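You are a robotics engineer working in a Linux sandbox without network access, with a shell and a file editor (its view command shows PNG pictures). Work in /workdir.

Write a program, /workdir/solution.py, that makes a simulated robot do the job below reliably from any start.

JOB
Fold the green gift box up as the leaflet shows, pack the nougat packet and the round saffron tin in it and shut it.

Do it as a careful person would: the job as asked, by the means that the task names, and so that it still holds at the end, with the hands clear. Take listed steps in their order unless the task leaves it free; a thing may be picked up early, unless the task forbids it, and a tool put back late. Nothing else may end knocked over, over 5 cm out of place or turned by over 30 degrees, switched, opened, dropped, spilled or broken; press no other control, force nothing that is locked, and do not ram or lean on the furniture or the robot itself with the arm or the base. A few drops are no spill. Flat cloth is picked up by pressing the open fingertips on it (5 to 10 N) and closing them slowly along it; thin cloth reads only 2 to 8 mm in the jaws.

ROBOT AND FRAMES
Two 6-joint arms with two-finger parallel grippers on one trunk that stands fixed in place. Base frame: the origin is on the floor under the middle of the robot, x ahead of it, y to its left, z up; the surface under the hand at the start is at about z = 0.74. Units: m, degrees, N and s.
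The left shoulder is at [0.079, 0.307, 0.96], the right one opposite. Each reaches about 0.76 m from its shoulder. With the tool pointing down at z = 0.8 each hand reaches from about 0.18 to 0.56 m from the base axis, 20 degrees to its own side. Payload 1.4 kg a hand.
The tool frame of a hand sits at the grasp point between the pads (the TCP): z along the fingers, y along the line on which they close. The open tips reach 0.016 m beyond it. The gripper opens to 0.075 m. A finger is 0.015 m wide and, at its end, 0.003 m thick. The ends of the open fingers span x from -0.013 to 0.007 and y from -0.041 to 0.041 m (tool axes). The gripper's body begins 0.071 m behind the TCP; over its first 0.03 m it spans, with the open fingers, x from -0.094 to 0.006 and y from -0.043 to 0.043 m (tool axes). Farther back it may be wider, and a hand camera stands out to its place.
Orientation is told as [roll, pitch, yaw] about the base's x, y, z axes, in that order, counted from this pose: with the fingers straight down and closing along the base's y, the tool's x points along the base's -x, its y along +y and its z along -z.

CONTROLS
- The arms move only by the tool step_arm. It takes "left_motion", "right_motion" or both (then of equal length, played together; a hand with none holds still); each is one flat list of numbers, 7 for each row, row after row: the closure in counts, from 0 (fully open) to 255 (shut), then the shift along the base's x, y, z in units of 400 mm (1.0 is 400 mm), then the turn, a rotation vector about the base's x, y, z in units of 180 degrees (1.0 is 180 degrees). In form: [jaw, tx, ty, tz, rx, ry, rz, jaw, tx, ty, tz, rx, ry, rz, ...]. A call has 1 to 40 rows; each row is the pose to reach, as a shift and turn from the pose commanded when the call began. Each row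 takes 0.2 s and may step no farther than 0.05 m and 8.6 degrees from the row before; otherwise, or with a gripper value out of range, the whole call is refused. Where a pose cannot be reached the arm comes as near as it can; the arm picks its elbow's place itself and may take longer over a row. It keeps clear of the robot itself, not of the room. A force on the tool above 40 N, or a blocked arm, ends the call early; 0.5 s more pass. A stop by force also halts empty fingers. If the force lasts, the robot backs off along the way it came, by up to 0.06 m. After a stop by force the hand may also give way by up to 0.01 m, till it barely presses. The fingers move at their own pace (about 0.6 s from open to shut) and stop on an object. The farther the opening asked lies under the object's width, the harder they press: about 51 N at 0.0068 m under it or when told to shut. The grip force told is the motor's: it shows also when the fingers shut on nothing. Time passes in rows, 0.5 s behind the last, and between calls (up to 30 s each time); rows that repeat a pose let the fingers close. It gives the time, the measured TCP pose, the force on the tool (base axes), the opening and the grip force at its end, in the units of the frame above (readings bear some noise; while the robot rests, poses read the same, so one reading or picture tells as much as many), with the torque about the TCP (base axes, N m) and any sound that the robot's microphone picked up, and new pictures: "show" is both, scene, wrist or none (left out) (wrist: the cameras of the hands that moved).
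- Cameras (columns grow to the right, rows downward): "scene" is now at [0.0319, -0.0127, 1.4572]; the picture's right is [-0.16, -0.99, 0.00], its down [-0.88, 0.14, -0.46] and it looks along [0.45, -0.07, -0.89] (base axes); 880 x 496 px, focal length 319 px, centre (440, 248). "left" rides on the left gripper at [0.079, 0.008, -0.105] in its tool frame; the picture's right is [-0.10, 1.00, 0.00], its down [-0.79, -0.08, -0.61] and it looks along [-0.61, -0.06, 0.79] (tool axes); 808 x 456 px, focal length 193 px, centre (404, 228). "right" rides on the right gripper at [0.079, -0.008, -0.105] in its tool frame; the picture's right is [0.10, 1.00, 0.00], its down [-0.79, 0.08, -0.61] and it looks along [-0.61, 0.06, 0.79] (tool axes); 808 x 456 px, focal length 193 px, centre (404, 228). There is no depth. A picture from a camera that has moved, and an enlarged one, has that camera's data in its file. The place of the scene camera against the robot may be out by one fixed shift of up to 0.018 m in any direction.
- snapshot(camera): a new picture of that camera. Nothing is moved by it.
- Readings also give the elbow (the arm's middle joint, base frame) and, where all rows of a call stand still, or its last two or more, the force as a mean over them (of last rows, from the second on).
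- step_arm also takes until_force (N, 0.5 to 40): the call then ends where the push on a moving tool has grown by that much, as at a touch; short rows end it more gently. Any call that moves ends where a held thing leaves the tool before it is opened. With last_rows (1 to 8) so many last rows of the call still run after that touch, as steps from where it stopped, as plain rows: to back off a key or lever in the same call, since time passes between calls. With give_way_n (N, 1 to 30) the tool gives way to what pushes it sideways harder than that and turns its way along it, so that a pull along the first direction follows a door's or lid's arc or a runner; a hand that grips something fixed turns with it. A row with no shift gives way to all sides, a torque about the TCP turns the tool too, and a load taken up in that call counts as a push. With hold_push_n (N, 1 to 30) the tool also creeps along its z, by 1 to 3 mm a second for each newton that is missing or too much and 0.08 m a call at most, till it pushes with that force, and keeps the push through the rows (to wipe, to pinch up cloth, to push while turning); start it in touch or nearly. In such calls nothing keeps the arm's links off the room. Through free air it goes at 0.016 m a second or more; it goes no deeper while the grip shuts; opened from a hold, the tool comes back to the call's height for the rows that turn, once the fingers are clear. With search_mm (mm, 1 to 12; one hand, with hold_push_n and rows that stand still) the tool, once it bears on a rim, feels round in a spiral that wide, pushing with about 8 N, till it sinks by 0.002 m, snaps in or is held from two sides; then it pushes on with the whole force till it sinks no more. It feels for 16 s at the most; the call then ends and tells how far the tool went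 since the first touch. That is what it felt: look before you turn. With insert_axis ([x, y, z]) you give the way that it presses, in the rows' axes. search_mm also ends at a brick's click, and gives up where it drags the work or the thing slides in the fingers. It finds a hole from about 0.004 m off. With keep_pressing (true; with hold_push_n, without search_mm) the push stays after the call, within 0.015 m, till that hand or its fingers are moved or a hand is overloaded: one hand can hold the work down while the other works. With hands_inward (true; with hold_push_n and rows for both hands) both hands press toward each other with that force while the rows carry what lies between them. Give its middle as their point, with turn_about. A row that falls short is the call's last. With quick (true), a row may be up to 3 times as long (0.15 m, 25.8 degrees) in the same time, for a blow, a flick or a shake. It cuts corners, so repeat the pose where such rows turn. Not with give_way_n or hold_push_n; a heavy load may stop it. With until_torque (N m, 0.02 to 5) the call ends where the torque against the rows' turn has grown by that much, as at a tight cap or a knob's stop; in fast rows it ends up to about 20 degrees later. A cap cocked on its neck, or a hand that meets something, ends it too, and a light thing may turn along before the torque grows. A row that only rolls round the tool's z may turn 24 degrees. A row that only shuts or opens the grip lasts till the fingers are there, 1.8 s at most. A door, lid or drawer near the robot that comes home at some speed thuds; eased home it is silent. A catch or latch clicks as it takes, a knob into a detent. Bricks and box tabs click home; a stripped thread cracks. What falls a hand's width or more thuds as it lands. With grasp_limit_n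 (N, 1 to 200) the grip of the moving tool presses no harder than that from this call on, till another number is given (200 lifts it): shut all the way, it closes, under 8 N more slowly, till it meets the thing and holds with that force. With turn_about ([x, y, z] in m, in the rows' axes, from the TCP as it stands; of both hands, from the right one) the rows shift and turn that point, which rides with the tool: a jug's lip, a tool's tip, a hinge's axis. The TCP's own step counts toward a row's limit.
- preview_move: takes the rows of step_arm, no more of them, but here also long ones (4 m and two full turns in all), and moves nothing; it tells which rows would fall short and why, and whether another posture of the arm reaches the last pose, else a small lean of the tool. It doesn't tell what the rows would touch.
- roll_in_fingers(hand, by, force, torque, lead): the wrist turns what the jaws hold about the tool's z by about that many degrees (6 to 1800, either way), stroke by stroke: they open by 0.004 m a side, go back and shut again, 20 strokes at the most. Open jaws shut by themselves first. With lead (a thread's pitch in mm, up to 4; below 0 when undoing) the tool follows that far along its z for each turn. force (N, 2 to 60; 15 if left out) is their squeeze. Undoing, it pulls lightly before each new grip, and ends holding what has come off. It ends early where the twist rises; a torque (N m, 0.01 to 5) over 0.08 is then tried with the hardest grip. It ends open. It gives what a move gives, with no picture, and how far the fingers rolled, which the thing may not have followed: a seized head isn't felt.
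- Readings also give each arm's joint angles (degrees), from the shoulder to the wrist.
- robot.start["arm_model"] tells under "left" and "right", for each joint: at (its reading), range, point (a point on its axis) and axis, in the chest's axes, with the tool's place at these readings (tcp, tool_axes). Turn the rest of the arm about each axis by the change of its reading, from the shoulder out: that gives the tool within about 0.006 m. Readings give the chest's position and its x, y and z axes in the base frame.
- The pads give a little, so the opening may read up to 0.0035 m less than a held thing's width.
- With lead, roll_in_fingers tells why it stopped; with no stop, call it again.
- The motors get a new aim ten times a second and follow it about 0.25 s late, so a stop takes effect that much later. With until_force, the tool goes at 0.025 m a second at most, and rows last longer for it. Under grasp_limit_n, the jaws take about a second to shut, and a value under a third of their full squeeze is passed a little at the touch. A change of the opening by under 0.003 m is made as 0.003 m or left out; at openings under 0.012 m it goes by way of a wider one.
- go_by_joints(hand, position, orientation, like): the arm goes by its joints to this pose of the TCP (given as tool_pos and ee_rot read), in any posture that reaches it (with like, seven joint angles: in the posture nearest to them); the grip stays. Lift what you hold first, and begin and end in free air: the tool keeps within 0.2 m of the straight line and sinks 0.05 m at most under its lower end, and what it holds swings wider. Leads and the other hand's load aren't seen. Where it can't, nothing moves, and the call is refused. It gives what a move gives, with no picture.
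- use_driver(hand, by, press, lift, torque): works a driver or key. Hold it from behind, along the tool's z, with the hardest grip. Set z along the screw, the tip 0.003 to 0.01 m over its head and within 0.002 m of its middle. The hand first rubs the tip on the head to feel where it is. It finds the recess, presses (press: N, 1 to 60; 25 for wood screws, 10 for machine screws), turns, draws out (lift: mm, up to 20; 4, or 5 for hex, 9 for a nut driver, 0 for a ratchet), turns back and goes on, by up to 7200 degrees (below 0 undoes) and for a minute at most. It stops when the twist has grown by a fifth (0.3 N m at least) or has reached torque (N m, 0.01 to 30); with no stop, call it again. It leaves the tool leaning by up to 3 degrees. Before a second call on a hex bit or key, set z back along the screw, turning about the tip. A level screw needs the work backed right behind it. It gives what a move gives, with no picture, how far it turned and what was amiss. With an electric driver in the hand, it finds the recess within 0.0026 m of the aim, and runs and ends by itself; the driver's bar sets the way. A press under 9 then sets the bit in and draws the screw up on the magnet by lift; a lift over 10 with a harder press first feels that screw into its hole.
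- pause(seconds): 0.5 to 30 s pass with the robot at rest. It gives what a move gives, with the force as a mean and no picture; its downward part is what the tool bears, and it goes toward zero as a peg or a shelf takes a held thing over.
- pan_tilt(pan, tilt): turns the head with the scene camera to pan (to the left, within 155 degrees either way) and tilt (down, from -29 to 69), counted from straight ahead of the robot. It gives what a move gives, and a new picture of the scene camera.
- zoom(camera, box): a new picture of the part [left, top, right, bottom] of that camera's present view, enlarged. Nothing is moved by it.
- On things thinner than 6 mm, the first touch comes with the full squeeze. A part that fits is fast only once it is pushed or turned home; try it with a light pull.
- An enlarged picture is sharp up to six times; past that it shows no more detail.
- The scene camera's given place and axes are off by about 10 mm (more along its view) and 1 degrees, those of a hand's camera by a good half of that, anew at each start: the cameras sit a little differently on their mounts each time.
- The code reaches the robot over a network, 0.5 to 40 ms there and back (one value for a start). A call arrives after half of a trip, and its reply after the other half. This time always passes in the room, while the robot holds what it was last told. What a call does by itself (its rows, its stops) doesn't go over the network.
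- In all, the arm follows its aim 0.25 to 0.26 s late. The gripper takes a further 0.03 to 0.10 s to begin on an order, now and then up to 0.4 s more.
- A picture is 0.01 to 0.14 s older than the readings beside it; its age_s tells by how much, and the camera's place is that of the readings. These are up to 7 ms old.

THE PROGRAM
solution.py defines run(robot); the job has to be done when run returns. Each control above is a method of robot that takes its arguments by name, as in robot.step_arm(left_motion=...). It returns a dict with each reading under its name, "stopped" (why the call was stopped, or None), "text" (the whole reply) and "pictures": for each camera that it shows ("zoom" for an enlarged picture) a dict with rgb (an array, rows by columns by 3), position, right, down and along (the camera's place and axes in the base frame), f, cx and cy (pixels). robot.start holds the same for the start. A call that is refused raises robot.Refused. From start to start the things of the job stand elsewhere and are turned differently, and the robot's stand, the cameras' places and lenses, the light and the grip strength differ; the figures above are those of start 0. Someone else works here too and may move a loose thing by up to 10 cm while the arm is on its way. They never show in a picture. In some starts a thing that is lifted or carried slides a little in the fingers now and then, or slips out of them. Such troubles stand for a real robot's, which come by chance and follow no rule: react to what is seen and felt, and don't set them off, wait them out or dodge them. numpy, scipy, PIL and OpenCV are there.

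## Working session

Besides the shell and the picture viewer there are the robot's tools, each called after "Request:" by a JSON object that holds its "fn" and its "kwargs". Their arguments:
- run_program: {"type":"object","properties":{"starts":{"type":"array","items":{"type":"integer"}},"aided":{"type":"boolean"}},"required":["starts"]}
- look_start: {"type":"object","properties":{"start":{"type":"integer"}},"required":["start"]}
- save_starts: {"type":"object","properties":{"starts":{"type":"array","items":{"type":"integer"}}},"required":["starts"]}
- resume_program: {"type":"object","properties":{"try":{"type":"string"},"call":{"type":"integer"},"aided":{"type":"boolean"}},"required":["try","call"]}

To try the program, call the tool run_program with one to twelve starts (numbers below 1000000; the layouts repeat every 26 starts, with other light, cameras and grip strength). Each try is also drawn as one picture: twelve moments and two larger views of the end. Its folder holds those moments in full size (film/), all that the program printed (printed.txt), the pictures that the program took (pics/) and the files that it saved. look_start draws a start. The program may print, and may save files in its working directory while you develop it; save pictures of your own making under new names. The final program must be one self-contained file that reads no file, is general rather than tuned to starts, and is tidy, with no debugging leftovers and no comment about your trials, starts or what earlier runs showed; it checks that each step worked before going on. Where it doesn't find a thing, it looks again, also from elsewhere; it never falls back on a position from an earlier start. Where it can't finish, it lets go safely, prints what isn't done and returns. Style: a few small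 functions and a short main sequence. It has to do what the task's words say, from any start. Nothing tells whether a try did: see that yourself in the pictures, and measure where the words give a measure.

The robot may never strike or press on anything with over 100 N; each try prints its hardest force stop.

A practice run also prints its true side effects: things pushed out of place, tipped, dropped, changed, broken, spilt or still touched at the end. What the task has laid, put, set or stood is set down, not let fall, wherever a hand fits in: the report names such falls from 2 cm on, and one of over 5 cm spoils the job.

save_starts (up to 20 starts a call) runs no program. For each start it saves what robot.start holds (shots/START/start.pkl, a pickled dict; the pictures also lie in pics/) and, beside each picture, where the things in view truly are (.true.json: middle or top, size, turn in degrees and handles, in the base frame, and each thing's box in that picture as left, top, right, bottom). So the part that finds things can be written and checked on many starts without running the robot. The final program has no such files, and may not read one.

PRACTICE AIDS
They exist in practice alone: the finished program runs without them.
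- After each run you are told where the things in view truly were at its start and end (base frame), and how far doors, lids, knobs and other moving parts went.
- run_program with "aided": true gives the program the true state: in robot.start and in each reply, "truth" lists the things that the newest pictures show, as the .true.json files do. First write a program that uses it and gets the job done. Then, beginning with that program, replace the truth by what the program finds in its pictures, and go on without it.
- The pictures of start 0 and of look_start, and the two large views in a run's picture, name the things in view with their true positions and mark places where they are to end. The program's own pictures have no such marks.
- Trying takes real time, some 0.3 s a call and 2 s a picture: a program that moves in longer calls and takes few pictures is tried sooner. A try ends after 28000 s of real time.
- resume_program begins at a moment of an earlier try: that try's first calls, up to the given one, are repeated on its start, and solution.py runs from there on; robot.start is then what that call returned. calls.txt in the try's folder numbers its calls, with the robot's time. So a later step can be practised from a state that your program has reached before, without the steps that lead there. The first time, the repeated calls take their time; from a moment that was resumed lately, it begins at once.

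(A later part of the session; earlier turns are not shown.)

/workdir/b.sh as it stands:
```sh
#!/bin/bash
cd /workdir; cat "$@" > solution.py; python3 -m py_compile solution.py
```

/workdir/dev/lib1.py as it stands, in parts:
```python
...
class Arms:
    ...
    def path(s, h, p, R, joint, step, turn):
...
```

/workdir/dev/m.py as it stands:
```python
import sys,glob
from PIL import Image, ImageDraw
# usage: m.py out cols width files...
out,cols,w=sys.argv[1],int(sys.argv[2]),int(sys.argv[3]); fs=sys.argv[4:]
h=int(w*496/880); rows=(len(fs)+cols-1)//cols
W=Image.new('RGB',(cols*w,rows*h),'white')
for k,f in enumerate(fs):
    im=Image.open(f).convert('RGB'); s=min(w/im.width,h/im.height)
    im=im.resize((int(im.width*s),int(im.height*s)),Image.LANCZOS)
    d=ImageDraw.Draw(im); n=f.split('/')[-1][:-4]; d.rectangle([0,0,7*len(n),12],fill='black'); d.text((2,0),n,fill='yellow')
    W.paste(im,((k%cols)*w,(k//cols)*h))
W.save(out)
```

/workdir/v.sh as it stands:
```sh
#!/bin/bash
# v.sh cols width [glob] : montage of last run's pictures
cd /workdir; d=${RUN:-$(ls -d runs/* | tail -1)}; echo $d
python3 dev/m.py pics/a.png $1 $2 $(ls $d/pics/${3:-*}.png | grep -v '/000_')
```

```bash
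cd /workdir && mkdir -p src && cat > src/a_arm.py <<'E'
import cv2
import numpy as np
from scipy.ndimage import map_coordinates
from scipy.optimize import least_squares

# Lengths are in mm. The box frame has its origin under the middle of the box's floor, x toward
# the lid, y to the left and z up. Hand poses are written for the left hand and mirrored for the right.
LEFT, RIGHT = 1, -1
NAME = {LEFT: 'left', RIGHT: 'right'}
FRICTION_LAG = np.radians([0.33, 0.95, 0.75, 0.8, 0.88, 0.75])
STIFFNESS = np.array([80, 80, 80, 10, 10, 10]) * 1000.0
EASY_POSTURE = np.radians([0, 30, 80, 30, 90, 0])
# Spheres (x, y, z, radius) that wrap the hand, in tool axes.
HAND_SPHERES = np.array([[0, 30, 0, 15], [0, -30, 0, 15], [-75, 28, -72, 25], [-75, -28, -72, 25], [-20, 28, -72, 25],
                         [-20, -28, -72, 25], [-44, 0, -135, 42], [30, 0, -130, 25], [95, 0, -115, 36]])


class Failed(Exception):
    """A step did not work."""


def turn(vector):
    return cv2.Rodrigues(np.asarray(vector, float))[0]


def turn_vector(matrix):
    return cv2.Rodrigues(matrix)[0].ravel()


def rx(deg): return turn([np.radians(deg), 0, 0])
def ry(deg): return turn([0, np.radians(deg), 0])
def rz(deg): return turn([0, 0, np.radians(deg)])
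def sin(deg): return np.sin(np.radians(deg))
def cos(deg): return np.cos(np.radians(deg))


def aim(lean=0, pitch=0, yaw=0):
    """Tool axes: the hand leans outward and toward the robot; at yaw 90 the jaws close along x."""
    return rx(-lean) @ ry(-pitch) @ rz(-yaw) @ np.diag([-1.0, 1, -1])


class Pose:
    """A fingertip's place, the tool's axes, the opening, which tip (1, -1, 0 for midway) and the force to exert."""

    def __init__(self, p, axes, gap=0, tip=0, force=(0, 0, 0), grip=False):
        self.p, self.axes, self.gap, self.tip = np.array(p, float), axes, gap, tip
        self.force, self.grip = np.array(force, float), grip

    def but(self, by=0, **changes):
        return Pose(**{**vars(self), 'p': self.p + by, **changes})

    def back(self, distance):
        return self.but(by=-distance * self.axes[:, 2], force=(0, 0, 0))

    def turned(self, matrix, about):
        return self.but(p=about + matrix @ (self.p - about), axes=matrix @ self.axes)

    def toward(self, other, t):
        def mix(a, b): return a + t * (b - a)
        axes = turn(t * turn_vector(other.axes @ self.axes.T)) @ self.axes
        return Pose(mix(self.p, other.p), axes, mix(self.gap, other.gap), mix(self.tip, other.tip),
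                    mix(self.force, other.force), other.grip)

    def offset(self):
        return np.array([1.5, self.tip * (self.gap / 2 + 1), 16])

    def jaw(self):
        return 255 if self.grip else int(round(255 * (1 - np.clip(self.gap, 0, 75) / 75)))


class Arm:
    """Kinematics of one arm, and the joint angles that it was last sent to."""

    def __init__(self, start, side):
        model, used = start['arm_model'][NAME[side]], [0, 1, 3, 4, 5, 6]
        chest = np.array(start['chest position'])
        self.side, self.name = side, NAME[side]
        self.at, self.limits = np.radians(model['at'])[used], np.radians(model['range'])[used]
        self.points = (np.array(model['point'])[used] + chest) * 1000
        self.axes = np.array([a / np.linalg.norm(a) for a in np.array(model['axis'])[used]])
        self.tcp, self.tool = (np.array(model['tcp']) + chest) * 1000, turn(turn_vector(np.array(model['tool_axes']).T))
        self.error = np.zeros(6)
        self.sent, self.wanted, self.lead, self.pose = self.read(start), self.read(start), np.zeros(6), None

    def read(self, reply):
        return np.radians(np.delete(reply[self.name + '_joint angles'], 2))

    def forward(self, q):
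        """TCP, tool axes, Jacobian and a point on each joint's axis."""
        rot, shift, axes, points = np.eye(3), np.zeros(3), [], []
        for axis, point, angle in zip(self.axes, self.points, q - self.at):
            axes.append(rot @ axis)
            points.append(rot @ point + shift)
            rot = rot @ turn(axis * angle)
            shift = points[-1] - rot @ point
        tcp, axes, points = rot @ self.tcp + shift, np.array(axes), np.array(points)
        return tcp, rot @ self.tool, np.vstack([np.cross(axes, tcp - points).T, axes.T]), points

    def inverse(self, tcp, axes, q):
        """Joint readings that truly put the tool there, or None."""
        weight = np.array([1, 1, 1, 200, 200, 200])
        for q in (q, EASY_POSTURE):
            for _ in range(40):
                p, rot, jac, _ = self.forward(q + self.error)
                miss, jac = np.r_[tcp - p, turn_vector(axes @ rot.T)] * weight, jac * weight[:, None]
                if np.linalg.norm(miss) < 0.05:
                    return q
                step = np.linalg.solve(jac.T @ jac + 30 * np.eye(6), jac.T @ miss)
                q = np.clip(q + step * min(1, 0.4 / np.abs(step).max()), *self.limits.T)
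        return None

    def spheres(self, q):
        tcp, rot, _, j = self.forward(q)
        links = [j[4], j[3], (2 * j[3] + j[2]) / 3, (j[3] + 2 * j[2]) / 3, j[2]]
        return np.vstack([tcp + HAND_SPHERES[:, :3] @ rot.T, links]), np.r_[HAND_SPHERES[:, 3], 50, 59, 50, 50, 60]


class Rig:
    """Moves both arms through poses given in the box frame, allowing for their soft, sticky joints."""

    def __init__(self, robot):
        self.robot, self.reply = robot, robot.start
        self.arms = {side: Arm(robot.start, side) for side in NAME}
        self.origin, self.yaw = np.array([0, 0, 740.0]), 0.0

    def frame(self, side):
        return rz(self.yaw) @ np.diag([1.0, side, 1])

    def tool(self, side, pose):
        frame = self.frame(side)
        return self.origin + frame @ (pose.p - pose.axes @ pose.offset()), frame @ pose.axes @ np.diag([1.0, side, 1])

    def pose_of(self, side, q, like):
        tcp, rot = self.arms[side].forward(q + self.arms[side].error)[:2]
        axes = self.frame(side).T @ rot @ np.diag([1.0, side, 1])
        return like.but(p=self.frame(side).T @ (tcp - self.origin) + axes @ like.offset(), axes=axes)

    def tip(self, side):
        """Where the fingertip is by the readings."""
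        arm = self.arms[side]
        return self.pose_of(side, arm.read(self.reply), arm.pose).p

    def at(self, side):
        return self.arms[side].pose

    def set_box(self, origin, yaw):
        self.origin, self.yaw = np.array(origin, float), yaw
        for side, arm in self.arms.items():
            arm.pose = arm.pose and self.pose_of(side, arm.wanted, arm.pose)

    def solve(self, side, pose, q):
        q = self.arms[side].inverse(*self.tool(side, pose), q)
        if q is None:
            raise Failed('the %s hand cannot reach %s' % (NAME[side], pose.p.round()))
        return q

    def plan(self, side, poses, step, swing):
        """Joint angles and poses, row by row; with swing, the first pose is reached by the joints."""
        arm, rows = self.arms[side], []
        q, last = arm.wanted, arm.pose
        for pose in poses:
            if swing and not rows:
                goal = self.solve(side, pose, q)
                count = int(np.degrees(np.abs(goal - q).max()) / 4) + 1
                rows = [(q + (goal - q) * (i + 1) / count, pose) for i in range(count)]
            else:
                angle = np.degrees(np.linalg.norm(turn_vector(pose.axes @ last.axes.T)))
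                count = int(max(np.linalg.norm(pose.p - last.p) / step, angle / min(6, step / 2 + 1),
                                np.linalg.norm(pose.force - last.force) / 2.5)) + 1
                for i in range(count):
                    between = last.toward(pose, (i + 1) / count)
                    q = self.solve(side, between, q)
                    rows.append((q, between))
            q, last = rows[-1]
        return rows

    def commands(self, side, rows):
        """Joint targets that lead the wanted ones by the friction's lag and by the force to exert."""
        arm, out, last = self.arms[side], [], self.arms[side].sent
        for q, pose in rows:
            arm.lead = np.clip(arm.lead + (q - arm.wanted) / np.radians(0.15), -1, 1)
            arm.wanted, arm.pose = q, pose
            push = arm.forward(q + arm.error)[2][:3].T @ self.frame(side) @ pose.force / STIFFNESS
            target = np.clip(q + FRICTION_LAG * arm.lead + push, arm.limits[:, 0] + 0.005, arm.limits[:, 1] - 0.005)
            (p0, r0), (p1, r1) = arm.forward(last)[:2], arm.forward(target)[:2]
            count = int(max(np.linalg.norm(p1 - p0) / 46, np.linalg.norm(turn_vector(r1 @ r0.T)) / np.radians(8))) + 1
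            out += [(last + (target - last) * (i + 1) / count, pose.jaw()) for i in range(count)]
            last = target
        return out

    def move(self, paths, step=12, swing=False, hold=1, **options):
        """Run one hand or both ({side: pose or poses}) along straight lines, step mm a row."""
        plans = {s: self.plan(s, p if isinstance(p, list) else [p], step, swing) for s, p in paths.items()}
        rows = {side: self.commands(side, plan) for side, plan in plans.items()}
        total = max(map(len, rows.values())) + hold
        for first in range(0, total, 40):
            motions = {}
            for side, targets in rows.items():
                arm, flat = self.arms[side], []
                p0, r0 = arm.forward(arm.sent)[:2]
                for arm.sent, jaw in (targets + targets[-1:] * total)[first:min(total, first + 40)]:
                    p, r = arm.forward(arm.sent)[:2]
                    flat += [jaw, *((p - p0) / 400), *(turn_vector(r @ r0.T) / np.pi)]
                motions[arm.name + '_motion'] = [float(v) for v in flat]
            self.reply = self.robot.step_arm(**motions, **options)
            if self.reply['stopped'] or 'out of reach' in self.reply['text']:
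                raise Failed('a move ended early: %s' % (self.reply['stopped'] or self.reply['text'].split('\n')[-1]))

    def width(self, side):
        return self.reply[NAME[side] + '_grip_width'] * 1000

    def room(self, paths):
        """Least slack (mm or degrees) along the paths: to joint limits, the trunk and the other arm."""
        slack, spheres = [], {s: [a.spheres(a.wanted)] for s, a in self.arms.items()}
        for side, poses in paths.items():
            arm, q, spheres[side] = self.arms[side], EASY_POSTURE, []
            for pose in poses:
                q = arm.inverse(*self.tool(side, pose), q)
                if q is None:
                    return -99
                slack.append(3 * np.degrees(np.abs(arm.limits - q[:, None]).min()))
                centres, radii = arm.spheres(q)
                spheres[side].append((centres, radii))
                slack.append((np.linalg.norm(np.maximum(centres[:, [0, 2]] - [160, 875], 0), axis=1) - radii).min())
        slack += [(np.linalg.norm(a[:, None] - b, axis=2) - ra[:, None] - rb).min()
                  for a, ra in spheres[LEFT] for b, rb in spheres[RIGHT]]
        return min(slack)

    def choose(self, paths_for, choices, enough=20):
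        """The first of the choices whose paths leave enough room, else the roomiest."""
        rooms = []
        for choice in choices:
            rooms.append(self.room(paths_for(choice)))
            if rooms[-1] >= enough:
                break
        return choices[int(np.argmax(rooms))]

E
cat > dev/h.py <<'E'

# ---- development harness
import pickle, os
np.set_printoptions(precision=1, suppress=True, linewidth=200)
OFF0 = {LEFT: np.radians([-0.89, -0.25, 1.09, -1.1, -1.9, 0.1]), RIGHT: np.radians([0.34, 0.62, -0.27, 0.86, 2.76, 0.69])}
class Count:
    def __init__(s, r): s.r = r; s.n = 0; s.start = r.start; s.Refused = getattr(r, 'Refused', KeyError)
    def __getattr__(s, k):
        def f(**a):
            s.n += 1; r = getattr(s.r, k)(**a)
            ex = [l for l in r['text'].split('\n') if not l.startswith(('clock', 'left_', 'right_', 'chest', 'head', 'left joints', 'right joints'))]
            if ex and k in ('step_arm', 'pause'): print('  !%d' % s.n, str(ex)[:200])
            return r
        return f
TRUE = {}
def T(A, cam='scene', sync=False, tag=''):
    if cam == 'scene':
        c = A.cam0; q = (A.origin / 1000 + [0.02, 0, 0.04] - c['position']) @ np.array([c['right'], c['down'], c['along']]).T
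        u = np.array([c['cx'], c['cy']]) + c['f'] * q[:2] / q[2]
        r = A.robot.zoom(camera='scene', box=[int(u[0] - 120), int(u[1] - 67), int(u[0] + 120), int(u[1] + 67)])
    else: r = A.robot.snapshot(camera=NAME[cam])
    o = []
    for t in r.get('truth') or []:
        TRUE[t['name']] = t
        if t['name'] == 'green gift box':
            o.append('box %s %.1f tilt %s' % ((np.array(t['centre']) * 1000 - A.origin).round(0), t['yaw'] + 90 - A.yaw, t['tilt']))
            if sync: A.set_box([t['centre'][0] * 1000, t['centre'][1] * 1000, 740], t['yaw'] + 90)
        elif 'now' in t and abs(t['now']) > 1.5: o.append(''.join(x[0] for x in t['name'].split()[3:]).upper() + '=%.0f' % t['now'])
    print('T%d' % A.robot.n, tag, ' '.join(sorted(o)), '|', *['%s%s w%.0f' % (NAME[s][0], (A.tip(s) - A.at(s).p).round(0), A.width(s)) for s in NAME if A.at(s)])
def stages(robot, todo, resume=None):
    A = Rig(Count(robot)); A.cam0 = robot.start.get('pictures', {}).get('scene')
    if resume:
        d = pickle.load(open('/workdir/runs/%s/%s.pkl' % resume, 'rb')); A.robot.n = d.pop('n'); vars(A).update(d)
    else:
        for s in NAME: A.arms[s].error = OFF0[s]
        A.origin = np.array(getattr(robot, 'BOX', None) if type(robot).__name__ == 'Fake' else [345, 50, 740.])
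    for f in todo:
        f(A)
        pickle.dump({**{k: v for k, v in vars(A).items() if k not in ('robot', 'reply')}, 'n': A.robot.n}, open(f.__name__ + '.pkl', 'wb')); print('==', f.__name__, 'ends at call', A.robot.n)
E
cat > dev/dry.py <<'E'
import sys; sys.path.insert(0,'/workdir')
import pickle, solution as S, numpy as np, io,contextlib,os
class Fake:
    def __init__(s,b): s.start=pickle.load(open('/workdir/shots/0/start.pkl','rb')); s.BOX=b
    def __getattr__(s,n): return lambda **k: dict(s.start, pictures={'zoom':0}, text='clock', stopped=None, truth=[])
os.chdir('/tmp'); S.DRY=True
mv=S.Rig.move
def move(A,paths,**k):
    ps={s:(p if isinstance(p,list) else [p]) for s,p in paths.items()}
    r=min(A.room({s:[p[min(i,len(p)-1)]] for s,p in ps.items()}) for i in range(max(map(len,ps.values()))))
    if r<8: print('   room %.0f line %d'%(r,sys._getframe(1).f_lineno),sys._getframe(1).f_code.co_name,[(S.NAME[s],p[-1].p.round()) for s,p in ps.items()],file=sys.stderr)
    mv(A,paths,**k)
S.Rig.move=move
for b in ([[345,50,740.]] if len(sys.argv)<2 else [[390,y,740.] for y in map(float,sys.argv[1:])]):
    print(b,file=sys.stderr)
    try:
        with contextlib.redirect_stdout(io.StringIO()): S.run(Fake(b))
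        print('ok',file=sys.stderr)
    except S.Failed as e:
        import traceback; print('FAIL',e,[(f.name,f.lineno) for f in traceback.extract_tb(e.__traceback__)][3:-3],file=sys.stderr)
E
cat > dev/s1.py <<'E'

PARK = Pose([-30, 230, 190], aim(15, 10, 20))
def park(A, *sides): A.move({s: PARK.but(gap=A.at(s).gap if A.at(s) else 0) for s in sides}, swing=True)
def press(A, side, pose, force=16):
    A.move({side: [pose.but(by=[0, 0, 45]), pose.but(by=[0, 0, 12]), pose.but(by=[0, 0, -2]), pose.but(force=[0, 0, -force])]}, swing=True)
def lift(A, side, by=45):
    A.move({side: [A.at(side).but(force=(0, 0, 0)), A.at(side).but(by=[0, 0, by], force=(0, 0, 0))]}, hold=0)

def slide(A):
    park(A, LEFT, RIGHT)
    d = 390 - A.origin[0]
    if abs(d) > 5:
        press(A, LEFT, Pose([0, 20, 3], aim(0, 10), 70), 10)
        A.move({LEFT: A.at(LEFT).but(by=[d, 0, 0], force=[3 * np.sign(d), 0, -10])}, step=6)
        lift(A, LEFT); park(A, LEFT)
        A.set_box(A.origin + [d, 0, 0], 0)
    T(A, sync=True)

def pry(A, s=LEFT):
    press(A, -s, Pose([-82, 65, 3], aim(35, 0, 90)))
    T(A, sync=True)
    tip = Pose([-80, 157, 0], aim(0, 0))
    A.move({s: [tip.but(by=[0, 0, 40]), tip.but(by=[0, 0, 10])]}, swing=True, hold=0)
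    edge = tip.but(p=[-80, 146, 0])
    def at(a, F=3.5):
        d, n = np.array([0, cos(a), sin(a)]), np.array([0, -sin(a), cos(a)])
        return Pose([-80, 90, 1.5] + 56 * d - 1.5 * n, aim(-0.7 * a), force=-F * d + a / 80 * n)
    A.move({s: [tip.but(by=[0, 0, -3]), tip.but(force=[0, 0, -4]), edge.but(force=[0, -2.5, -4]), edge.but(force=[0, -4.5, -4])]}, step=4)
    A.move({s: [edge.but(force=[0, -3.5, -2]), at(0)] + [at(a) for a in range(3, 40, 3)]}, step=6, hold=0); T(A, s)
    A.move({s: [A.at(s).but(by=[0, 10, 8], force=(0, 0, 0)), tip.but(by=[0, 10, 50])]}); T(A, s)
    lift(A, -s, 20)
    press(A, -s, Pose([5, 60, 3], aim(35, 0, 90), 40)); T(A, s, sync=True)

def front(A, s=LEFT):
    scoop = Pose([-84, 158, 1], aim(50, 15), 22, 1)
    A.move({s: [scoop.but(by=[0, 0, 40]), scoop.but(by=[0, 0, 8]), scoop.but(force=[0, 0, -1.5]), scoop.but(p=[-84, 128, 1], force=[0, 0, -1])]}, swing=True, step=6); T(A, s)
    take = Pose([-84, 90 + 25 * cos(40), 1.5 + 25 * sin(40)], aim(50, 15), 14)
    A.move({s: take}, step=5); T(A, s)
    A.move({s: take.but(grip=True)}, hold=5, grasp_limit_n=12); T(A, s)
    A.move({s: [A.at(s).turned(ry(a), np.array([-56.5, 0, 1.5])) for a in range(5, 51, 5)]}); T(A, s)
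    A.move({s: A.at(s).but(grip=False, gap=30)}, hold=3, grasp_limit_n=200); T(A, s)
    A.move({s: A.at(s).back(50)}); T(A, s)
    push = Pose([-125, 45, 6], aim(20, 12, 90))
    A.move({s: [push.but(by=[-5, 0, 70]), push]}, swing=True)
    A.move({s: [push.but(p=[-105, 45, 8]), push.but(p=[-85, 45, 22]), push.but(p=[-60, 45, 40])]}, step=6); T(A, s)
    A.move({s: [push.but(p=[-43, 45, 44])]}, step=6); T(A, s)
    A.move({s: [push.but(p=[-75, 45, 44]), push.but(p=[-90, 45, 100])]}, step=6); T(A, s)

def run(robot):
    stages(robot, [slide, pry, front])
E
./b.sh src/a_arm.py dev/h.py dev/s1.py && python3 dev/dry.py && python3 dev/dry.py 150 250
```

```text
[345, 50, 740.0]
   room -11 line 312 front [('left', array([-84., 128.,   1.]))]
   room -10 line 314 front [('left', array([-84., 109.,  18.]))]
   room -10 line 315 front [('left', array([-84., 109.,  18.]))]
   room -3 line 316 front [('left', array([-62., 109.,  33.]))]
ok
[390, 150.0, 740.0]
   room -11 line 312 front [('left', array([-84., 128.,   1.]))]
   room -11 line 314 front [('left', array([-84., 109.,  18.]))]
   room -11 line 315 front [('left', array([-84., 109.,  18.]))]
   room -3 line 316 front [('left', array([-62., 109.,  33.]))]
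ok
[390, 250.0, 740.0]
   room -11 line 312 front [('left', array([-84., 128.,   1.]))]
   room -11 line 314 front [('left', array([-84., 109.,  18.]))]
   room -11 line 315 front [('left', array([-84., 109.,  18.]))]
   room -4 line 316 front [('left', array([-62., 109.,  33.]))]
   room 4 line 317 front [('left', array([-62., 109.,  33.]))]
   room -99 line 318 front [('left', array([-46., 146.,  63.]))]
FAIL the left hand cannot reach [-59. 117.  39.] [('front', 318), ('move', 12)]
```

```bash
cd /workdir && sed -i 's/aim(50, 15)/aim(50, 4)/g' dev/s1.py && ./b.sh src/a_arm.py dev/h.py dev/s1.py && python3 dev/dry.py
```

```text
[345, 50, 740.0]
   room 7 line 318 front [('left', array([-40., 147.,  56.]))]
ok
```

Request:
{"fn": "run_program", "kwargs": {"starts": [0], "aided": true}}

```text
start 0: the program crashed; ended at 16 s after 6 calls; force stops 0; side effects: none; picture: runs/021_start0/film.png
truly, at the start (base frame, m): green gift box middle [0.345, 0.05, 0.741], turned -90.0 degrees; nougat packet middle [0.385, -0.315, 0.756], turned -75.0 degrees; green gift box inside top [0.349, 0.05, 0.743], turned -90.0 degrees; round saffron tin middle [0.296, -0.338, 0.756], turned -75.0 degrees; sweets board middle [0.339, -0.327, 0.744], turned -75.0 degrees; green gift box left inner wall middle [0.345, 0.238, 0.741], turned to 0.0 degrees (shut 90.0, open 0.0); green gift box left wall top middle [0.345, 0.206, 0.741], turned to 0.0 degrees (shut 90.0, open 0.0); green gift box right inner wall middle [0.345, -0.138, 0.741], turned to 0.0 degrees (shut 90.0, open 0.0); green gift box left outer wall middle [0.345, 0.173, 0.741], turned to -0.0 degrees (shut 90.0, open 0.0); green gift box right wall top middle [0.345, -0.106, 0.741],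 turned to 0.0 degrees (shut 90.0, open 0.0); green gift box left front ear middle [0.26, 0.165, 0.741], turned to -0.0 degrees (shut 90.0, open 0.0); green gift box right outer wall middle [0.345, -0.073, 0.741], turned to -0.0 degrees (shut 90.0, open 0.0); green gift box left back ear middle [0.43, 0.165, 0.741], turned to 0.0 degrees (shut 90.0, open 0.0); green gift box right back ear middle [0.43, -0.065, 0.741], turned to 0.0 degrees (shut 90.0, open 0.0); green gift box right front ear middle [0.26, -0.065, 0.741], turned to -0.0 degrees (shut 90.0, open 0.0); green gift box right lid wing middle [0.516, -0.054, 0.741], turned to 0.0 degrees (shut 90.0, open 0.0)
truly, at the end (base frame, m): green gift box middle [0.363, 0.05, 0.742], turned -90.0 degrees; nougat packet middle [0.385, -0.315, 0.756], turned -75.0 degrees; green gift box inside top [0.367, 0.05, 0.743], turned -90.0 degrees; round saffron tin middle [0.296, -0.338, 0.756], turned -75.0 degrees; green gift box right inner wall middle [0.363, -0.139, 0.742], turned to -0.0 degrees (shut 90.0, open 0.0); green gift box left inner wall middle [0.362, 0.238, 0.742], turned to -0.0 degrees (shut 90.0, open 0.0); green gift box right wall top middle [0.363, -0.106, 0.742], turned to -0.0 degrees (shut 90.0, open 0.0); green gift box left wall top middle [0.362, 0.205, 0.742], turned to -0.0 degrees (shut 90.0, open 0.0); green gift box right outer wall middle [0.363, -0.073, 0.742], turned to 0.0 degrees (shut 90.0, open 0.0); green gift box right front ear middle [0.278, -0.066, 0.742], turned to 0.0 degrees (shut 90.0, open 0.0); green gift box left outer wall middle [0.362, 0.173, 0.742], turned to 0.0 degrees (shut 90.0, open 0.0); green gift box left front ear middle [0.277, 0.164, 0.742], turned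 to 0.0 degrees (shut 90.0, open 0.0); sweets board middle [0.339, -0.327, 0.744], turned -75.0 degrees; green gift box right back ear middle [0.448, -0.065, 0.742], turned to 0.0 degrees (shut 90.0, open 0.0); green gift box left back ear middle [0.447, 0.165, 0.742], turned to 0.0 degrees (shut 90.0, open 0.0); green gift box front wall middle [0.277, 0.049, 0.742], turned to 0.0 degrees (shut 90.0, open 0.0)
truly, parts that move: green gift box left inner wall turns from 90 (shut) to 0 (open) degrees: 0 at the start, 0 to 0 on the way, -0 at the end; green gift box left wall top turns from 90 (shut) to 0 (open) degrees: 0 at the start, 0 to 0 on the way, -0 at the end; green gift box right inner wall turns from 90 (shut) to 0 (open) degrees: 0 at the start, 0 to 0 on the way, -0 at the end; green gift box left outer wall turns from 90 (shut) to 0 (open) degrees: -0 at the start, -0 to -0 on the way, 0 at the end; green gift box right wall top turns from 90 (shut) to 0 (open) degrees: 0 at the start, 0 to 0 on the way, -0 at the end; green gift box left front ear turns from 90 (shut) to 0 (open) degrees: -0 at the start, -0 to -0 on the way, 0 at the end; green gift box right outer wall turns from 90 (shut) to 0 (open) degrees: -0 at the start, -0 to -0 on the way, 0 at the end; green gift box left back ear turns from 90 (shut) to 0 (open) degrees: 0 at the start, 0 to 0 on the way, 0 at the end
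T6  box [-27.   0.   2.] 0.0 tilt 0 | l[0. 1. 1.] w70 r[-1. -1. -1.] w0
Traceback (most recent call last):
  File "solution.py", line 326, in run
    stages(robot, [slide, pry, front])
    ~~~~~~^^^^^^^^^^^^^^^^^^^^^^^^^^^^
  File "solution.py", line 276, in stages
    pickle.dump({**{k: v for k, v in vars(A).items() if k not in ('robot', 'reply')}, 'n': A.robot.n}, open(f.__name__ + '.pkl', 'wb')); print('==', f.__name__, 'ends at call', A.robot.n)
    ~~~~~~~~~~~^^^^^^^^^^^^^^^^^^^^^^^^^^^^^^^^^^^^^^^^^^^^^^^^^^^^^^^^^^^^^^^^^^^^^^^^^^^^^^^^^^^^^^^^^^^^^^^^^^^^^^^^^^^^^^^^^^^^^^^^
_pickle.PicklingError: Can't pickle <class '<run_path>.Arm'>: import of module '<run_path>' failed
```

```bash
cd /workdir && python3 - <<'E'
s=open('dev/h.py').read()
a=s.index('def stages')
s=s[:a]+'''def pack(o):
    if type(o).__name__ in ('Arm', 'Pose', 'Eye', 'Card'): return ('@', type(o).__name__, pack(vars(o)))
    if isinstance(o, dict): return {k: pack(v) for k, v in o.items()}
    return o
def unpack(o):
    if isinstance(o, tuple) and len(o) == 3 and isinstance(o[0], str) and o[0] == '@':
        x = object.__new__(globals()[o[1]]); vars(x).update(unpack(o[2])); return x
    if isinstance(o, dict): return {k: unpack(v) for k, v in o.items()}
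    return o
def stages(robot, todo, resume=None):
    fake = type(robot).__name__ == 'Fake'
    if resume:
        d = unpack(pickle.load(open('/workdir/runs/%s/%s.pkl' % resume, 'rb')))
        A = object.__new__(Rig); A.robot = Count(robot); A.reply = robot.start; A.robot.n = d.pop('n'); vars(A).update(d)
        if fake and robot.BOX[0] != 345: A.origin = np.array(robot.BOX)
    else:
        A = Rig(Count(robot)); A.cam0 = {k: v for k, v in robot.start['pictures']['scene'].items() if k != 'rgb'}
        for s in NAME: A.arms[s].error = OFF0[s]
        A.origin = np.array(robot.BOX if fake else [345, 50, 740.])
    for f in todo:
        try: f(A)
        except Failed as e:
            if fake: raise
            import traceback; print('FAILED', e, [(f.name, f.lineno) for f in traceback.extract_tb(e.__traceback__)][1:-1]); return
        pickle.dump(pack({**{k: v for k, v in vars(A).items() if k not in ('robot', 'reply')}, 'n': A.robot.n}), open(f.__name__ + '.pkl', 'wb')); print('==', f.__name__, 'ends at call', A.robot.n)
'''
open('dev/h.py','w').write(s)
s=open('dev/s1.py').read()
s=s.replace('''        A.move({LEFT: A.at(LEFT).but(by=[d, 0, 0], force=[3 * np.sign(d), 0, -10])}, step=6)
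''','''        print(A.tip(LEFT))
        A.move({LEFT: A.at(LEFT).but(by=[d, 0, 0], force=[3 * np.sign(d), 0, -10])}, step=6)
        print(A.tip(LEFT)); T(A)
        A.move({LEFT: A.at(LEFT).but(by=[20, 0, 0], force=[3 * np.sign(d), 0, -10])}, step=6)
        print(A.tip(LEFT)); T(A)
''')
open('dev/s1.py','w').write(s)
E
./b.sh src/a_arm.py dev/h.py dev/s1.py && python3 dev/dry.py
```

```text
[345, 50, 740.0]
   room 7 line 337 front [('left', array([-40., 147.,  56.]))]
ok
```

Request:
{"fn": "run_program", "kwargs": {"starts": [0], "aided": true}}

```text
start 0: the program ran to its end; ended at 73 s after 39 calls; force stops 0; side effects: gift box is still touched; picture: runs/022_start0/film.png
truly, at the start (base frame, m): green gift box middle [0.345, 0.05, 0.741], turned -90.0 degrees; nougat packet middle [0.385, -0.315, 0.756], turned -75.0 degrees; green gift box inside top [0.349, 0.05, 0.743], turned -90.0 degrees; round saffron tin middle [0.296, -0.338, 0.756], turned -75.0 degrees; sweets board middle [0.339, -0.327, 0.744], turned -75.0 degrees; green gift box left inner wall middle [0.345, 0.238, 0.741], turned to 0.0 degrees (shut 90.0, open 0.0); green gift box left wall top middle [0.345, 0.206, 0.741], turned to 0.0 degrees (shut 90.0, open 0.0); green gift box right inner wall middle [0.345, -0.138, 0.741], turned to 0.0 degrees (shut 90.0, open 0.0); green gift box left outer wall middle [0.345, 0.173, 0.741], turned to -0.0 degrees (shut 90.0, open 0.0); green gift box right wall top middle [0.345, -0.106, 0.741], turned to 0.0 degrees (shut 90.0, open 0.0); green gift box left front ear middle [0.26, 0.165, 0.741], turned to -0.0 degrees (shut 90.0, open 0.0); green gift box right outer wall middle [0.345, -0.073, 0.741],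 turned to -0.0 degrees (shut 90.0, open 0.0); green gift box left back ear middle [0.43, 0.165, 0.741], turned to 0.0 degrees (shut 90.0, open 0.0); green gift box right back ear middle [0.43, -0.065, 0.741], turned to 0.0 degrees (shut 90.0, open 0.0); green gift box right front ear middle [0.26, -0.065, 0.741], turned to -0.0 degrees (shut 90.0, open 0.0); green gift box right lid wing middle [0.516, -0.054, 0.741], turned to 0.0 degrees (shut 90.0, open 0.0)
truly, at the end (base frame, m): green gift box middle [0.402, 0.046, 0.741], turned -102.0 degrees; nougat packet middle [0.385, -0.315, 0.756], turned -75.0 degrees; green gift box inside top [0.406, 0.045, 0.743], turned -102.0 degrees; round saffron tin middle [0.296, -0.338, 0.756], turned -75.0 degrees; green gift box right outer wall middle [0.377, -0.074, 0.742], turned to 0.3 degrees (shut 90.0, open 0.0); green gift box right wall top middle [0.371, -0.107, 0.742], turned to -0.0 degrees (shut 90.0, open 0.0); green gift box right back ear middle [0.462, -0.083, 0.742], turned to 1.2 degrees (shut 90.0, open 0.0); green gift box right front ear middle [0.298, -0.05, 0.751], turned to 0.3 degrees (shut 90.0, open 0.0); green gift box back wall middle [0.487, 0.029, 0.742], turned to 0.0 degrees (shut 90.0, open 0.0); green gift box front wall middle [0.32, 0.063, 0.751], turned to 19.8 degrees (shut 90.0, open 0.0); green gift box right inner wall middle [0.364, -0.138, 0.742], turned to -0.0 degrees (shut 90.0, open 0.0); green gift box left front ear middle [0.348, 0.171, 0.764], turned to 32.3 degrees (shut 90.0, open 0.0); green gift box right lid wing middle [0.549, -0.09, 0.742], turned to 1.3 degrees (shut 90.0, open 0.0); green gift box lid middle [0.569, 0.012, 0.742], turned to -0.0 degrees (shut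 90.0, open 0.0); green gift box left outer wall middle [0.427, 0.167, 0.741], turned to -0.0 degrees (shut 90.0, open 0.0); green gift box left back ear middle [0.508, 0.142, 0.742], turned to 0.0 degrees (shut 90.0, open 0.0)
truly, parts that move: green gift box left inner wall turns from 90 (shut) to 0 (open) degrees: 0 at the start, 0 to 7.8 on the way, 0 at the end; green gift box left wall top turns from 90 (shut) to 0 (open) degrees: 0 at the start, -0.1 to 5.6 on the way, 0.1 at the end; green gift box right inner wall turns from 90 (shut) to 0 (open) degrees: 0 at the start, 0 to 0 on the way, -0 at the end; green gift box left outer wall turns from 90 (shut) to 0 (open) degrees: -0 at the start, -17.8 to -0 on the way, -0 at the end; green gift box right wall top turns from 90 (shut) to 0 (open) degrees: 0 at the start, 0 to 0 on the way, -0 at the end; green gift box left front ear turns from 90 (shut) to 0 (open) degrees: -0 at the start, -0 to 65.9 on the way, 32.3 at the end; green gift box right outer wall turns from 90 (shut) to 0 (open) degrees: -0 at the start, -0 to 4.5 on the way, 0.3 at the end; green gift box left back ear turns from 90 (shut) to 0 (open) degrees: 0 at the start, 0 to 0 on the way, 0 at the end
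[-2.  20.5  2.3]
[18.4 22.1  1.1]
T4  box [14.  0.  1.] 0.0 tilt 0 | l[-27.   2.  -2.] w70 r[-1. -0. -1.] w0
[38.2 22.2  0.6]
T6  box [32. -1.  1.] 0.0 tilt 0 | l[-27.   2.  -2.] w70 r[-1. -0. -1.] w0
T9  box [-8. -1.  2.] 0.0 tilt 0 | l[-1. -2.  1.] w70 r[-1. -1. -1.] w0
== slide ends at call 9
T11  box [0. 1. 2.] 0.0 tilt 0 | l[-2. -2.  1.] w70 r[-5.  5. -0.] w0
T15  LFE=5 box [ 0. -1.  2.] 0.0 tilt 0 | l[  7. -20.  -7.] w0 r[-5.  5. -0.] w0
T17  LFE=5 box [ 0. -1.  2.] 0.0 tilt 0 | l[-1.  1. -1.] w0 r[-5.  5. -0.] w0
T20  LFE=5 box [0. 0. 1.] 0.0 tilt 0 | l[-2.  1. -1.] w0 r[-3.  4. -1.] w40
== pry ends at call 20
T22  LFE=7 box [0. 0. 1.] 0.0 tilt 0 | l[3. 6. 0.] w22 r[-3.  4. -2.] w40
T24  LFE=22 box [ 0. -1.  1.] 0.0 tilt 0 | l[-0.  5. -6.] w15 r[-3.  4. -2.] w40
T26  LFE=39 box [ 0. -1.  1.] 0.0 tilt 0 | l[-1. -1.  2.] w3 r[-3.  4. -2.] w40
T28  FW=48 LFE=40 LIW=8 LOW=-18 LWT=6 RBE=4 ROW=4 box [2. 1. 9.] -1.0 tilt 4 | l[ 4.  1. 16.] w3 r[-3.  3.  0.] w40
T30  FW=22 LFE=66 box [1. 0. 1.] -1.0 tilt 0 | l[12. -5. 25.] w29 r[-2.  4. -1.] w40
T32  FW=20 LFE=32 box [1. 0. 1.] -1.0 tilt 0 | l[2. 1. 1.] w30 r[-3.  4. -2.] w40
T35  FW=42 LFE=32 box [12.  0.  2.] -7.0 tilt 0 | l[-25.   9. -11.] w0 r[-1.  5. -2.] w40
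T37  FW=42 LFE=32 box [20. -4.  2.] -12.0 tilt 0 | l[-30.  13. -14.] w0 r[-0.  6. -2.] w40
T39  FW=20 LFE=32 box [20. -4.  1.] -12.0 tilt 0 | l[-0.  2. -0.] w0 r[-0.  6. -2.] w40
== front ends at call 39
```

```bash
cd /workdir && ./v.sh 4 480 && ls runs/022_start0/pics | grep png | tr '\n' ' '
```

```text
runs/022_start0
000_left.png 000_right.png 000_scene.png 005_zoom.png 007_zoom.png 011_zoom.png 014_zoom.png 019_left.png 022_left.png 026_left.png 029_left.png 031_left.png 033_left.png 036_left.png 038_left.png 040_left.png 044_left.png 047_left.png 049_left.png 
```

View /workdir/pics/a.png

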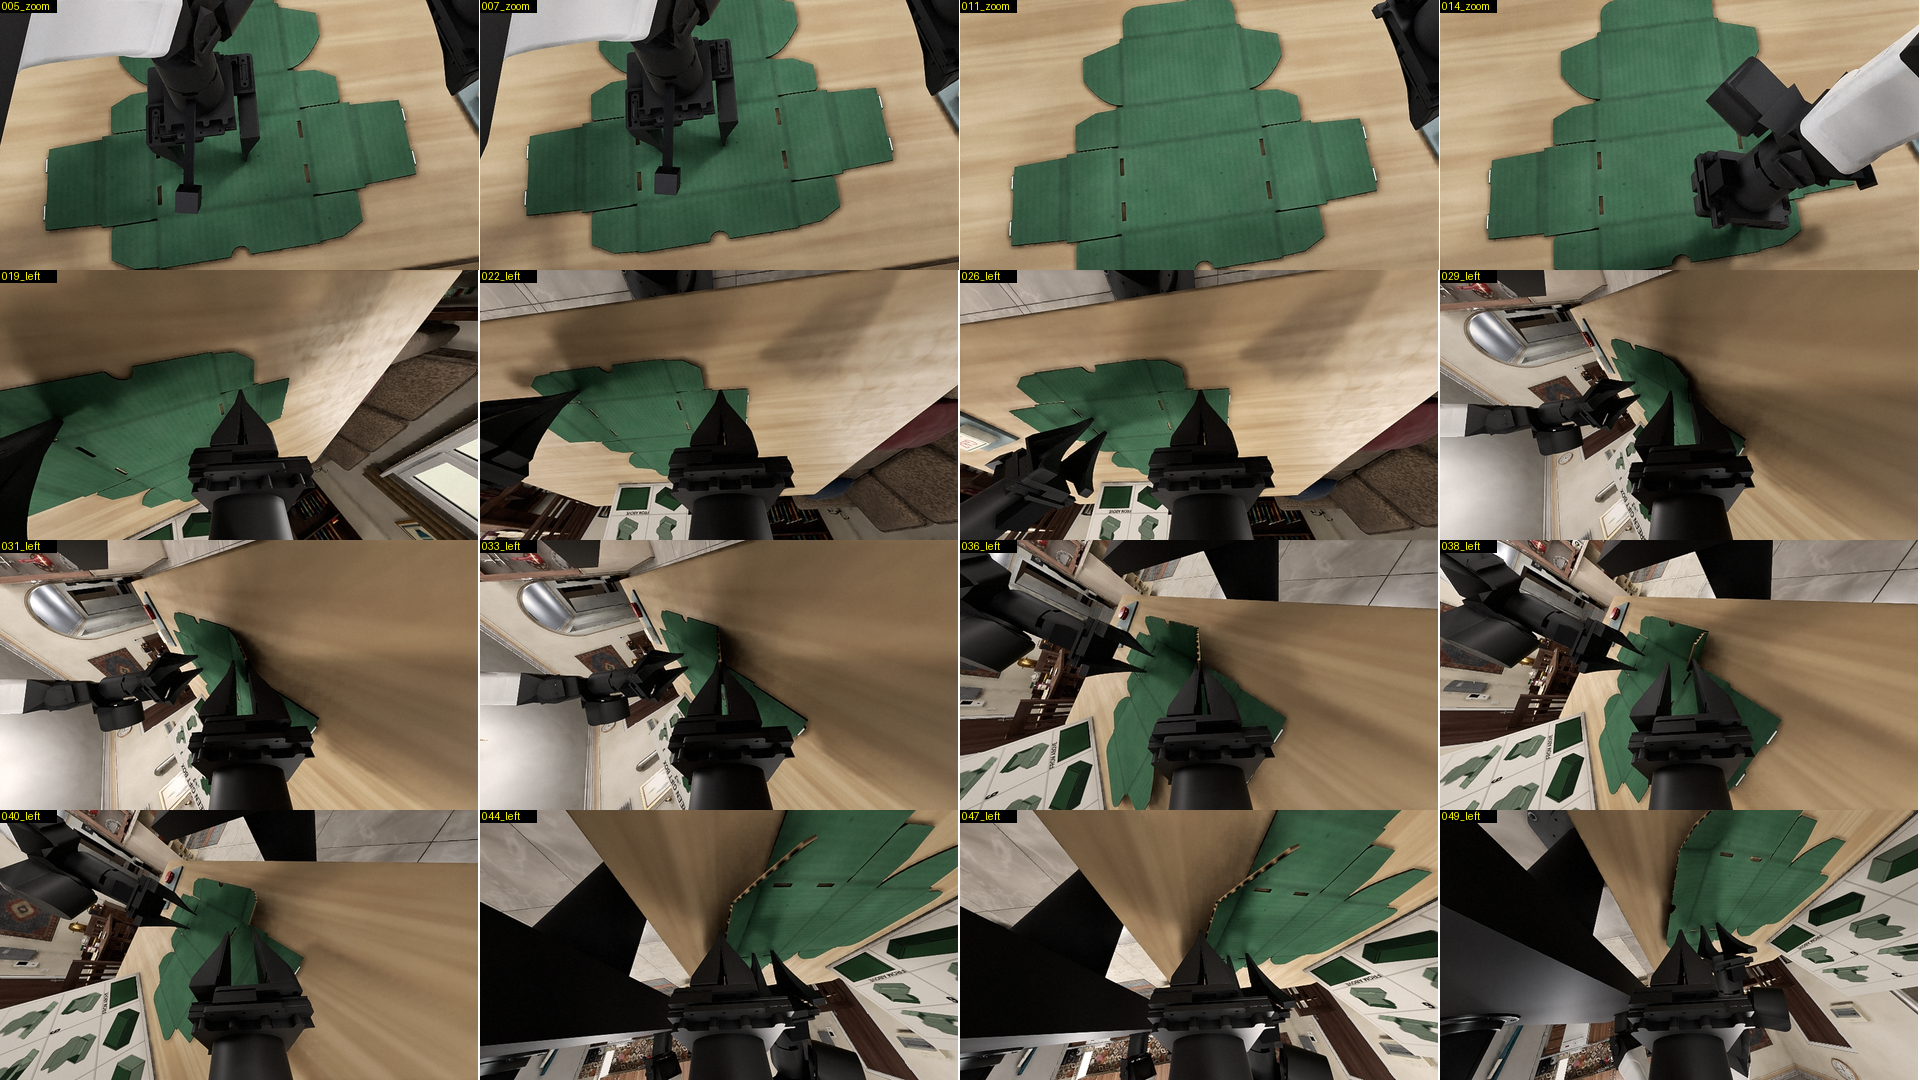

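```bash
cd /workdir && cat > src/b_card.py <<'E'

# The left half of the flat blank. Each panel: parent, a point on its crease, the turn that folds it, outline.
PANELS = {
    'floor': (None, None, None, [(-56.5, 0), (-56.5, 93), (56.5, 93), (56.5, 0)]),
    'front': ('floor', (-56.5, 0), ry, [(-105.5, 0), (-106.5, 4.5), (-110, 9), (-116, 11), (-116, 91.5), (-56.5, 91.5), (-56.5, 0)]),
    'back': ('floor', (56.5, 0), lambda a: ry(-a), [(56.5, 0), (56.5, 91.5), (116, 91.5), (116, 0)]),
    'lid': ('back', (116, 0), lambda a: ry(-a), [(116, 0), (116, 83.5), (226.5, 83.5), (226.5, 0)]),
    'tuck': ('lid', (226.5, 0), lambda a: ry(-a), [(226.5, 0), (226.5, 78), (259, 78), (267, 76.4), (274, 71.5), (279, 64.5), (280.5, 56.5), (280.5, 0)]),
    'front ear': ('front', (0, 90), rx, [(-114.5, 90), (-112, 118), (-99, 144), (-62, 144), (-58.8, 141), (-58.8, 90)]),
    'back ear': ('back', (0, 90), rx, [(58.8, 90), (58.8, 141), (62, 144), (99, 144), (112, 118), (114.5, 90)]),
    'outer': ('floor', (0, 93), rx, [(-58, 93), (-58.3, 152), (58.3, 152), (58, 93)]),
    'top': ('outer', (0, 152), rx, [(-58.3, 152), (-54.5, 159), (54.5, 159), (58.3, 152)]),
    'inner': ('top', (0, 159), rx, [(-54.3, 159), (-51, 218.5), (51, 218.5), (54.3, 159)]),
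    'wing': ('lid', (0, 82), rx, [(119, 82), (121.8, 93.6), (128.7, 105), (138.7, 115.3), (151.5, 124.7), (166, 133.1), (203.3, 133.1), (220.3, 82)]),
}


def placed(panel, angles):
    """The turn and shift that take a panel from the flat blank to its place, with its creases at these angles."""
    parent, crease, fold, _ = PANELS[panel]
    if parent is None:
        return np.eye(3), np.zeros(3)
    (rot, shift), own, crease = placed(parent, angles), fold(angles.get(panel, 0)), np.array([*crease, 1.5])
    return rot @ own, shift + rot @ (crease - own @ crease)


def on(panel, angles, x, y, z=1.5):
    rot, shift = placed(panel, angles)
    return shift + rot @ [x, y, z]


def finger_points():
    """Points on the edges of the shut fingers, in tool axes from between their tips."""
    d = np.arange(0, 69, 1.5)
    wide = np.interp(d, [0, 10, 30, 45, 55, 68], [-5.5, -14.5, -36.5, -51.5, -65.5, -95])
    thick = np.interp(d, [0, 25, 68], [2, 7, 28])
    return np.vstack([np.c_[5.5 + t * (wide - 5.5), sign * (thick + t * (2.5 - thick)), -d]
                      for t in np.linspace(0, 1, 9) for sign in (1, -1)])


FINGER = finger_points()


def behind(panel, angles, x, y, axes, face=-1):
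    """Shut fingers with their tips at (x, y) of a panel, just touching its outer (-1) or inner (1) face."""
    rot, shift = placed(panel, angles)
    points = FINGER @ axes.T @ rot + [x, y, 0]
    outline = np.float32(PANELS[panel][3])
    over = [cv2.pointPolygonTest(outline, (float(p[0]), abs(float(p[1]))), False) >= 0 for p in points]
    depth = 1.5 + (-face * points[over, 2]).max()
    return Pose(shift + rot @ [x, y, 1.5 + face * depth], axes)

E
cat > dev/s1.py <<'E'

PARK = Pose([-30, 230, 190], aim(15, 10, 20))
FRONT_CREASE = np.array([-56.5, 0, 1.5])
def park(A, *sides): A.move({s: PARK.but(gap=A.at(s).gap if A.at(s) else 0) for s in sides}, swing=True)
def press(A, side, pose, force=16):
    A.move({side: [pose.but(by=[0, 0, 45]), pose.but(by=[0, 0, 12]), pose.but(by=[0, 0, -2]), pose.but(force=[0, 0, -force])]}, swing=True)
def lift(A, side, by=45):
    A.move({side: [A.at(side).but(force=(0, 0, 0)), A.at(side).but(by=[0, 0, by], force=(0, 0, 0))]}, hold=0)

def slide(A):
    park(A, LEFT, RIGHT)
    d = 395 - A.origin[0]
    if abs(d) > 5:
        press(A, LEFT, Pose([0, 20, 3], aim(0, 10), 70), 6)
        A.move({LEFT: A.at(LEFT).but(by=[d, 0, 0], force=[5 * np.sign(d), 0, -6])}, step=6)
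        lift(A, LEFT); park(A, LEFT)
        A.set_box(A.origin + [d, 0, 0], 0)
    T(A, sync=True)

def pry(A, s=RIGHT):
    press(A, -s, Pose([-82, 65, 3], aim(35, 0, 90)))
    T(A, sync=True)
    tip = Pose([-80, 157, 0], aim(0, 0))
    A.move({s: [tip.but(by=[0, 0, 40]), tip.but(by=[0, 0, 10])]}, swing=True, hold=0)
    edge = tip.but(p=[-80, 146, 0])
    def at(a, F=2.5):
        d, n = np.array([0, cos(a), sin(a)]), np.array([0, -sin(a), cos(a)])
        return Pose([-80, 90, 1.5] + 56 * d - 1.5 * n, aim(-min(a, 18)), force=-F * d)
    A.move({s: [tip.but(by=[0, 0, -3]), tip.but(force=[0, 0, -3]), edge.but(force=[0, -2.5, -3]), edge.but(force=[0, -4, -3])]}, step=4)
    A.move({s: [edge.but(force=[0, -3, -2]), at(0)] + [at(a) for a in range(4, 42, 4)]}, step=10, hold=0); T(A, s)
    A.move({s: [A.at(s).but(by=[0, 10, 8], force=(0, 0, 0)), tip.but(by=[0, 10, 50])]}); T(A, s)
    lift(A, -s, 20)
    press(A, -s, Pose([10, 60, 3], aim(35, 0, 90), 40)); T(A, s, sync=True)

def front(A, s=RIGHT):
    scoop = Pose([-86, 156, 1], aim(50, 4), 22, 1)
    A.move({s: [scoop.but(by=[0, 0, 40]), scoop.but(by=[0, 0, 8]), scoop.but(force=[0, 0, -1]), scoop.but(p=[-86, 136, 1], force=[0, 0, -1])]}, swing=True, step=5); T(A, s)
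    def ear(e, r, **k): return Pose(on('front ear', {'front ear': e}, -86, 90 + r, -1), aim(min(50, 90 - e), 4), 22, 1).but(**k)
    take = Pose(on('front ear', {'front ear': 60}, -86, 122), aim(30, 4), 14)
    A.move({s: [ear(15, 45).but(by=[0, 2, -3]), ear(40, 44), ear(45, 34), take]}, step=5); T(A, s)
    A.move({s: take.but(grip=True)}, hold=5, grasp_limit_n=12); T(A, s)
    held = A.at(s)
    A.move({s: [held.turned(ry(a), FRONT_CREASE) for a in range(5, 51, 5)]}); T(A, s)
    A.move({s: [held.turned(ry(a), FRONT_CREASE) for a in range(45, 24, -5)]}); T(A, s)
    A.move({s: A.at(s).but(grip=False, gap=14)}, hold=3, grasp_limit_n=200)
    A.move({s: A.at(s).back(50)}); T(A, s)
    axes = aim(15, 15, 90)
    def at(a): return Pose(on('front', {'front': a}, -116, 50, 0) + axes @ [0, 0, 18] - [5, 0, 0], axes)
    A.move({s: [at(22).but(by=[-14, 0, 80]), at(22).but(by=[-14, 0, 0])]}, swing=True)
    A.move({s: [at(a) for a in range(22, 71, 8)]}, step=6); T(A, s)
    A.move({s: [behind('front', {'front': a}, -98, 50, axes) for a in range(75, 116, 8)]}, step=6); T(A, s)
    A.move({s: [behind('front', {'front': 65}, -105, 50, axes), Pose([-90, 50, 100], axes)]}, step=6); T(A, s, sync=True)
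    lift(A, -s, 100); park(A, -s)

def take_front(A, s, angle=88):
    grip = Pose([-56.5, 50, 37], aim(25, 0, 90), 40).turned(ry(angle - 90), FRONT_CREASE)
    A.move({s: [grip.back(55), grip]}, swing=True)
    A.move({s: grip.but(grip=True, gap=3)}, hold=5, grasp_limit_n=15); T(A, s)

def back(A, s=LEFT):
    take_front(A, -s)
    held = A.at(-s)
    up = held.turned(ry(11), np.array([280, 0, 0])).turned(rx(-8), np.array([0, 133, 0]))
    axes = rz(45) @ aim(48, 0)
    under = Pose([143, 100, 3], axes)
    out = under.but(by=[-30, 45, 25])
    A.move({-s: up}); T(A)
    A.move({s: out.but(by=[0, 30, 80])}, swing=True); T(A, s)
    A.move({-s: held.but(force=[0, 0, -8])}); T(A)
def run(robot):
    stages(robot, [slide, pry, front, back])
E
./b.sh src/a_arm.py src/b_card.py dev/h.py dev/s1.py && python3 dev/dry.py && python3 dev/dry.py 150 250
```

```text
[345, 50, 740.0]
ok
[390, 150.0, 740.0]
   room 6 line 380 front [('right', array([-86., 136.,   1.]))]
   room 6 line 383 front [('right', array([-86., 106.,  29.]))]
   room 7 line 384 front [('right', array([-86., 106.,  29.]))]
ok
[390, 250.0, 740.0]
   room -99 line 373 pry [('right', array([-80., 134.,  36.]))]
FAIL the right hand cannot reach [-80. 145.  12.] [('pry', 373), ('move', 12)]
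```

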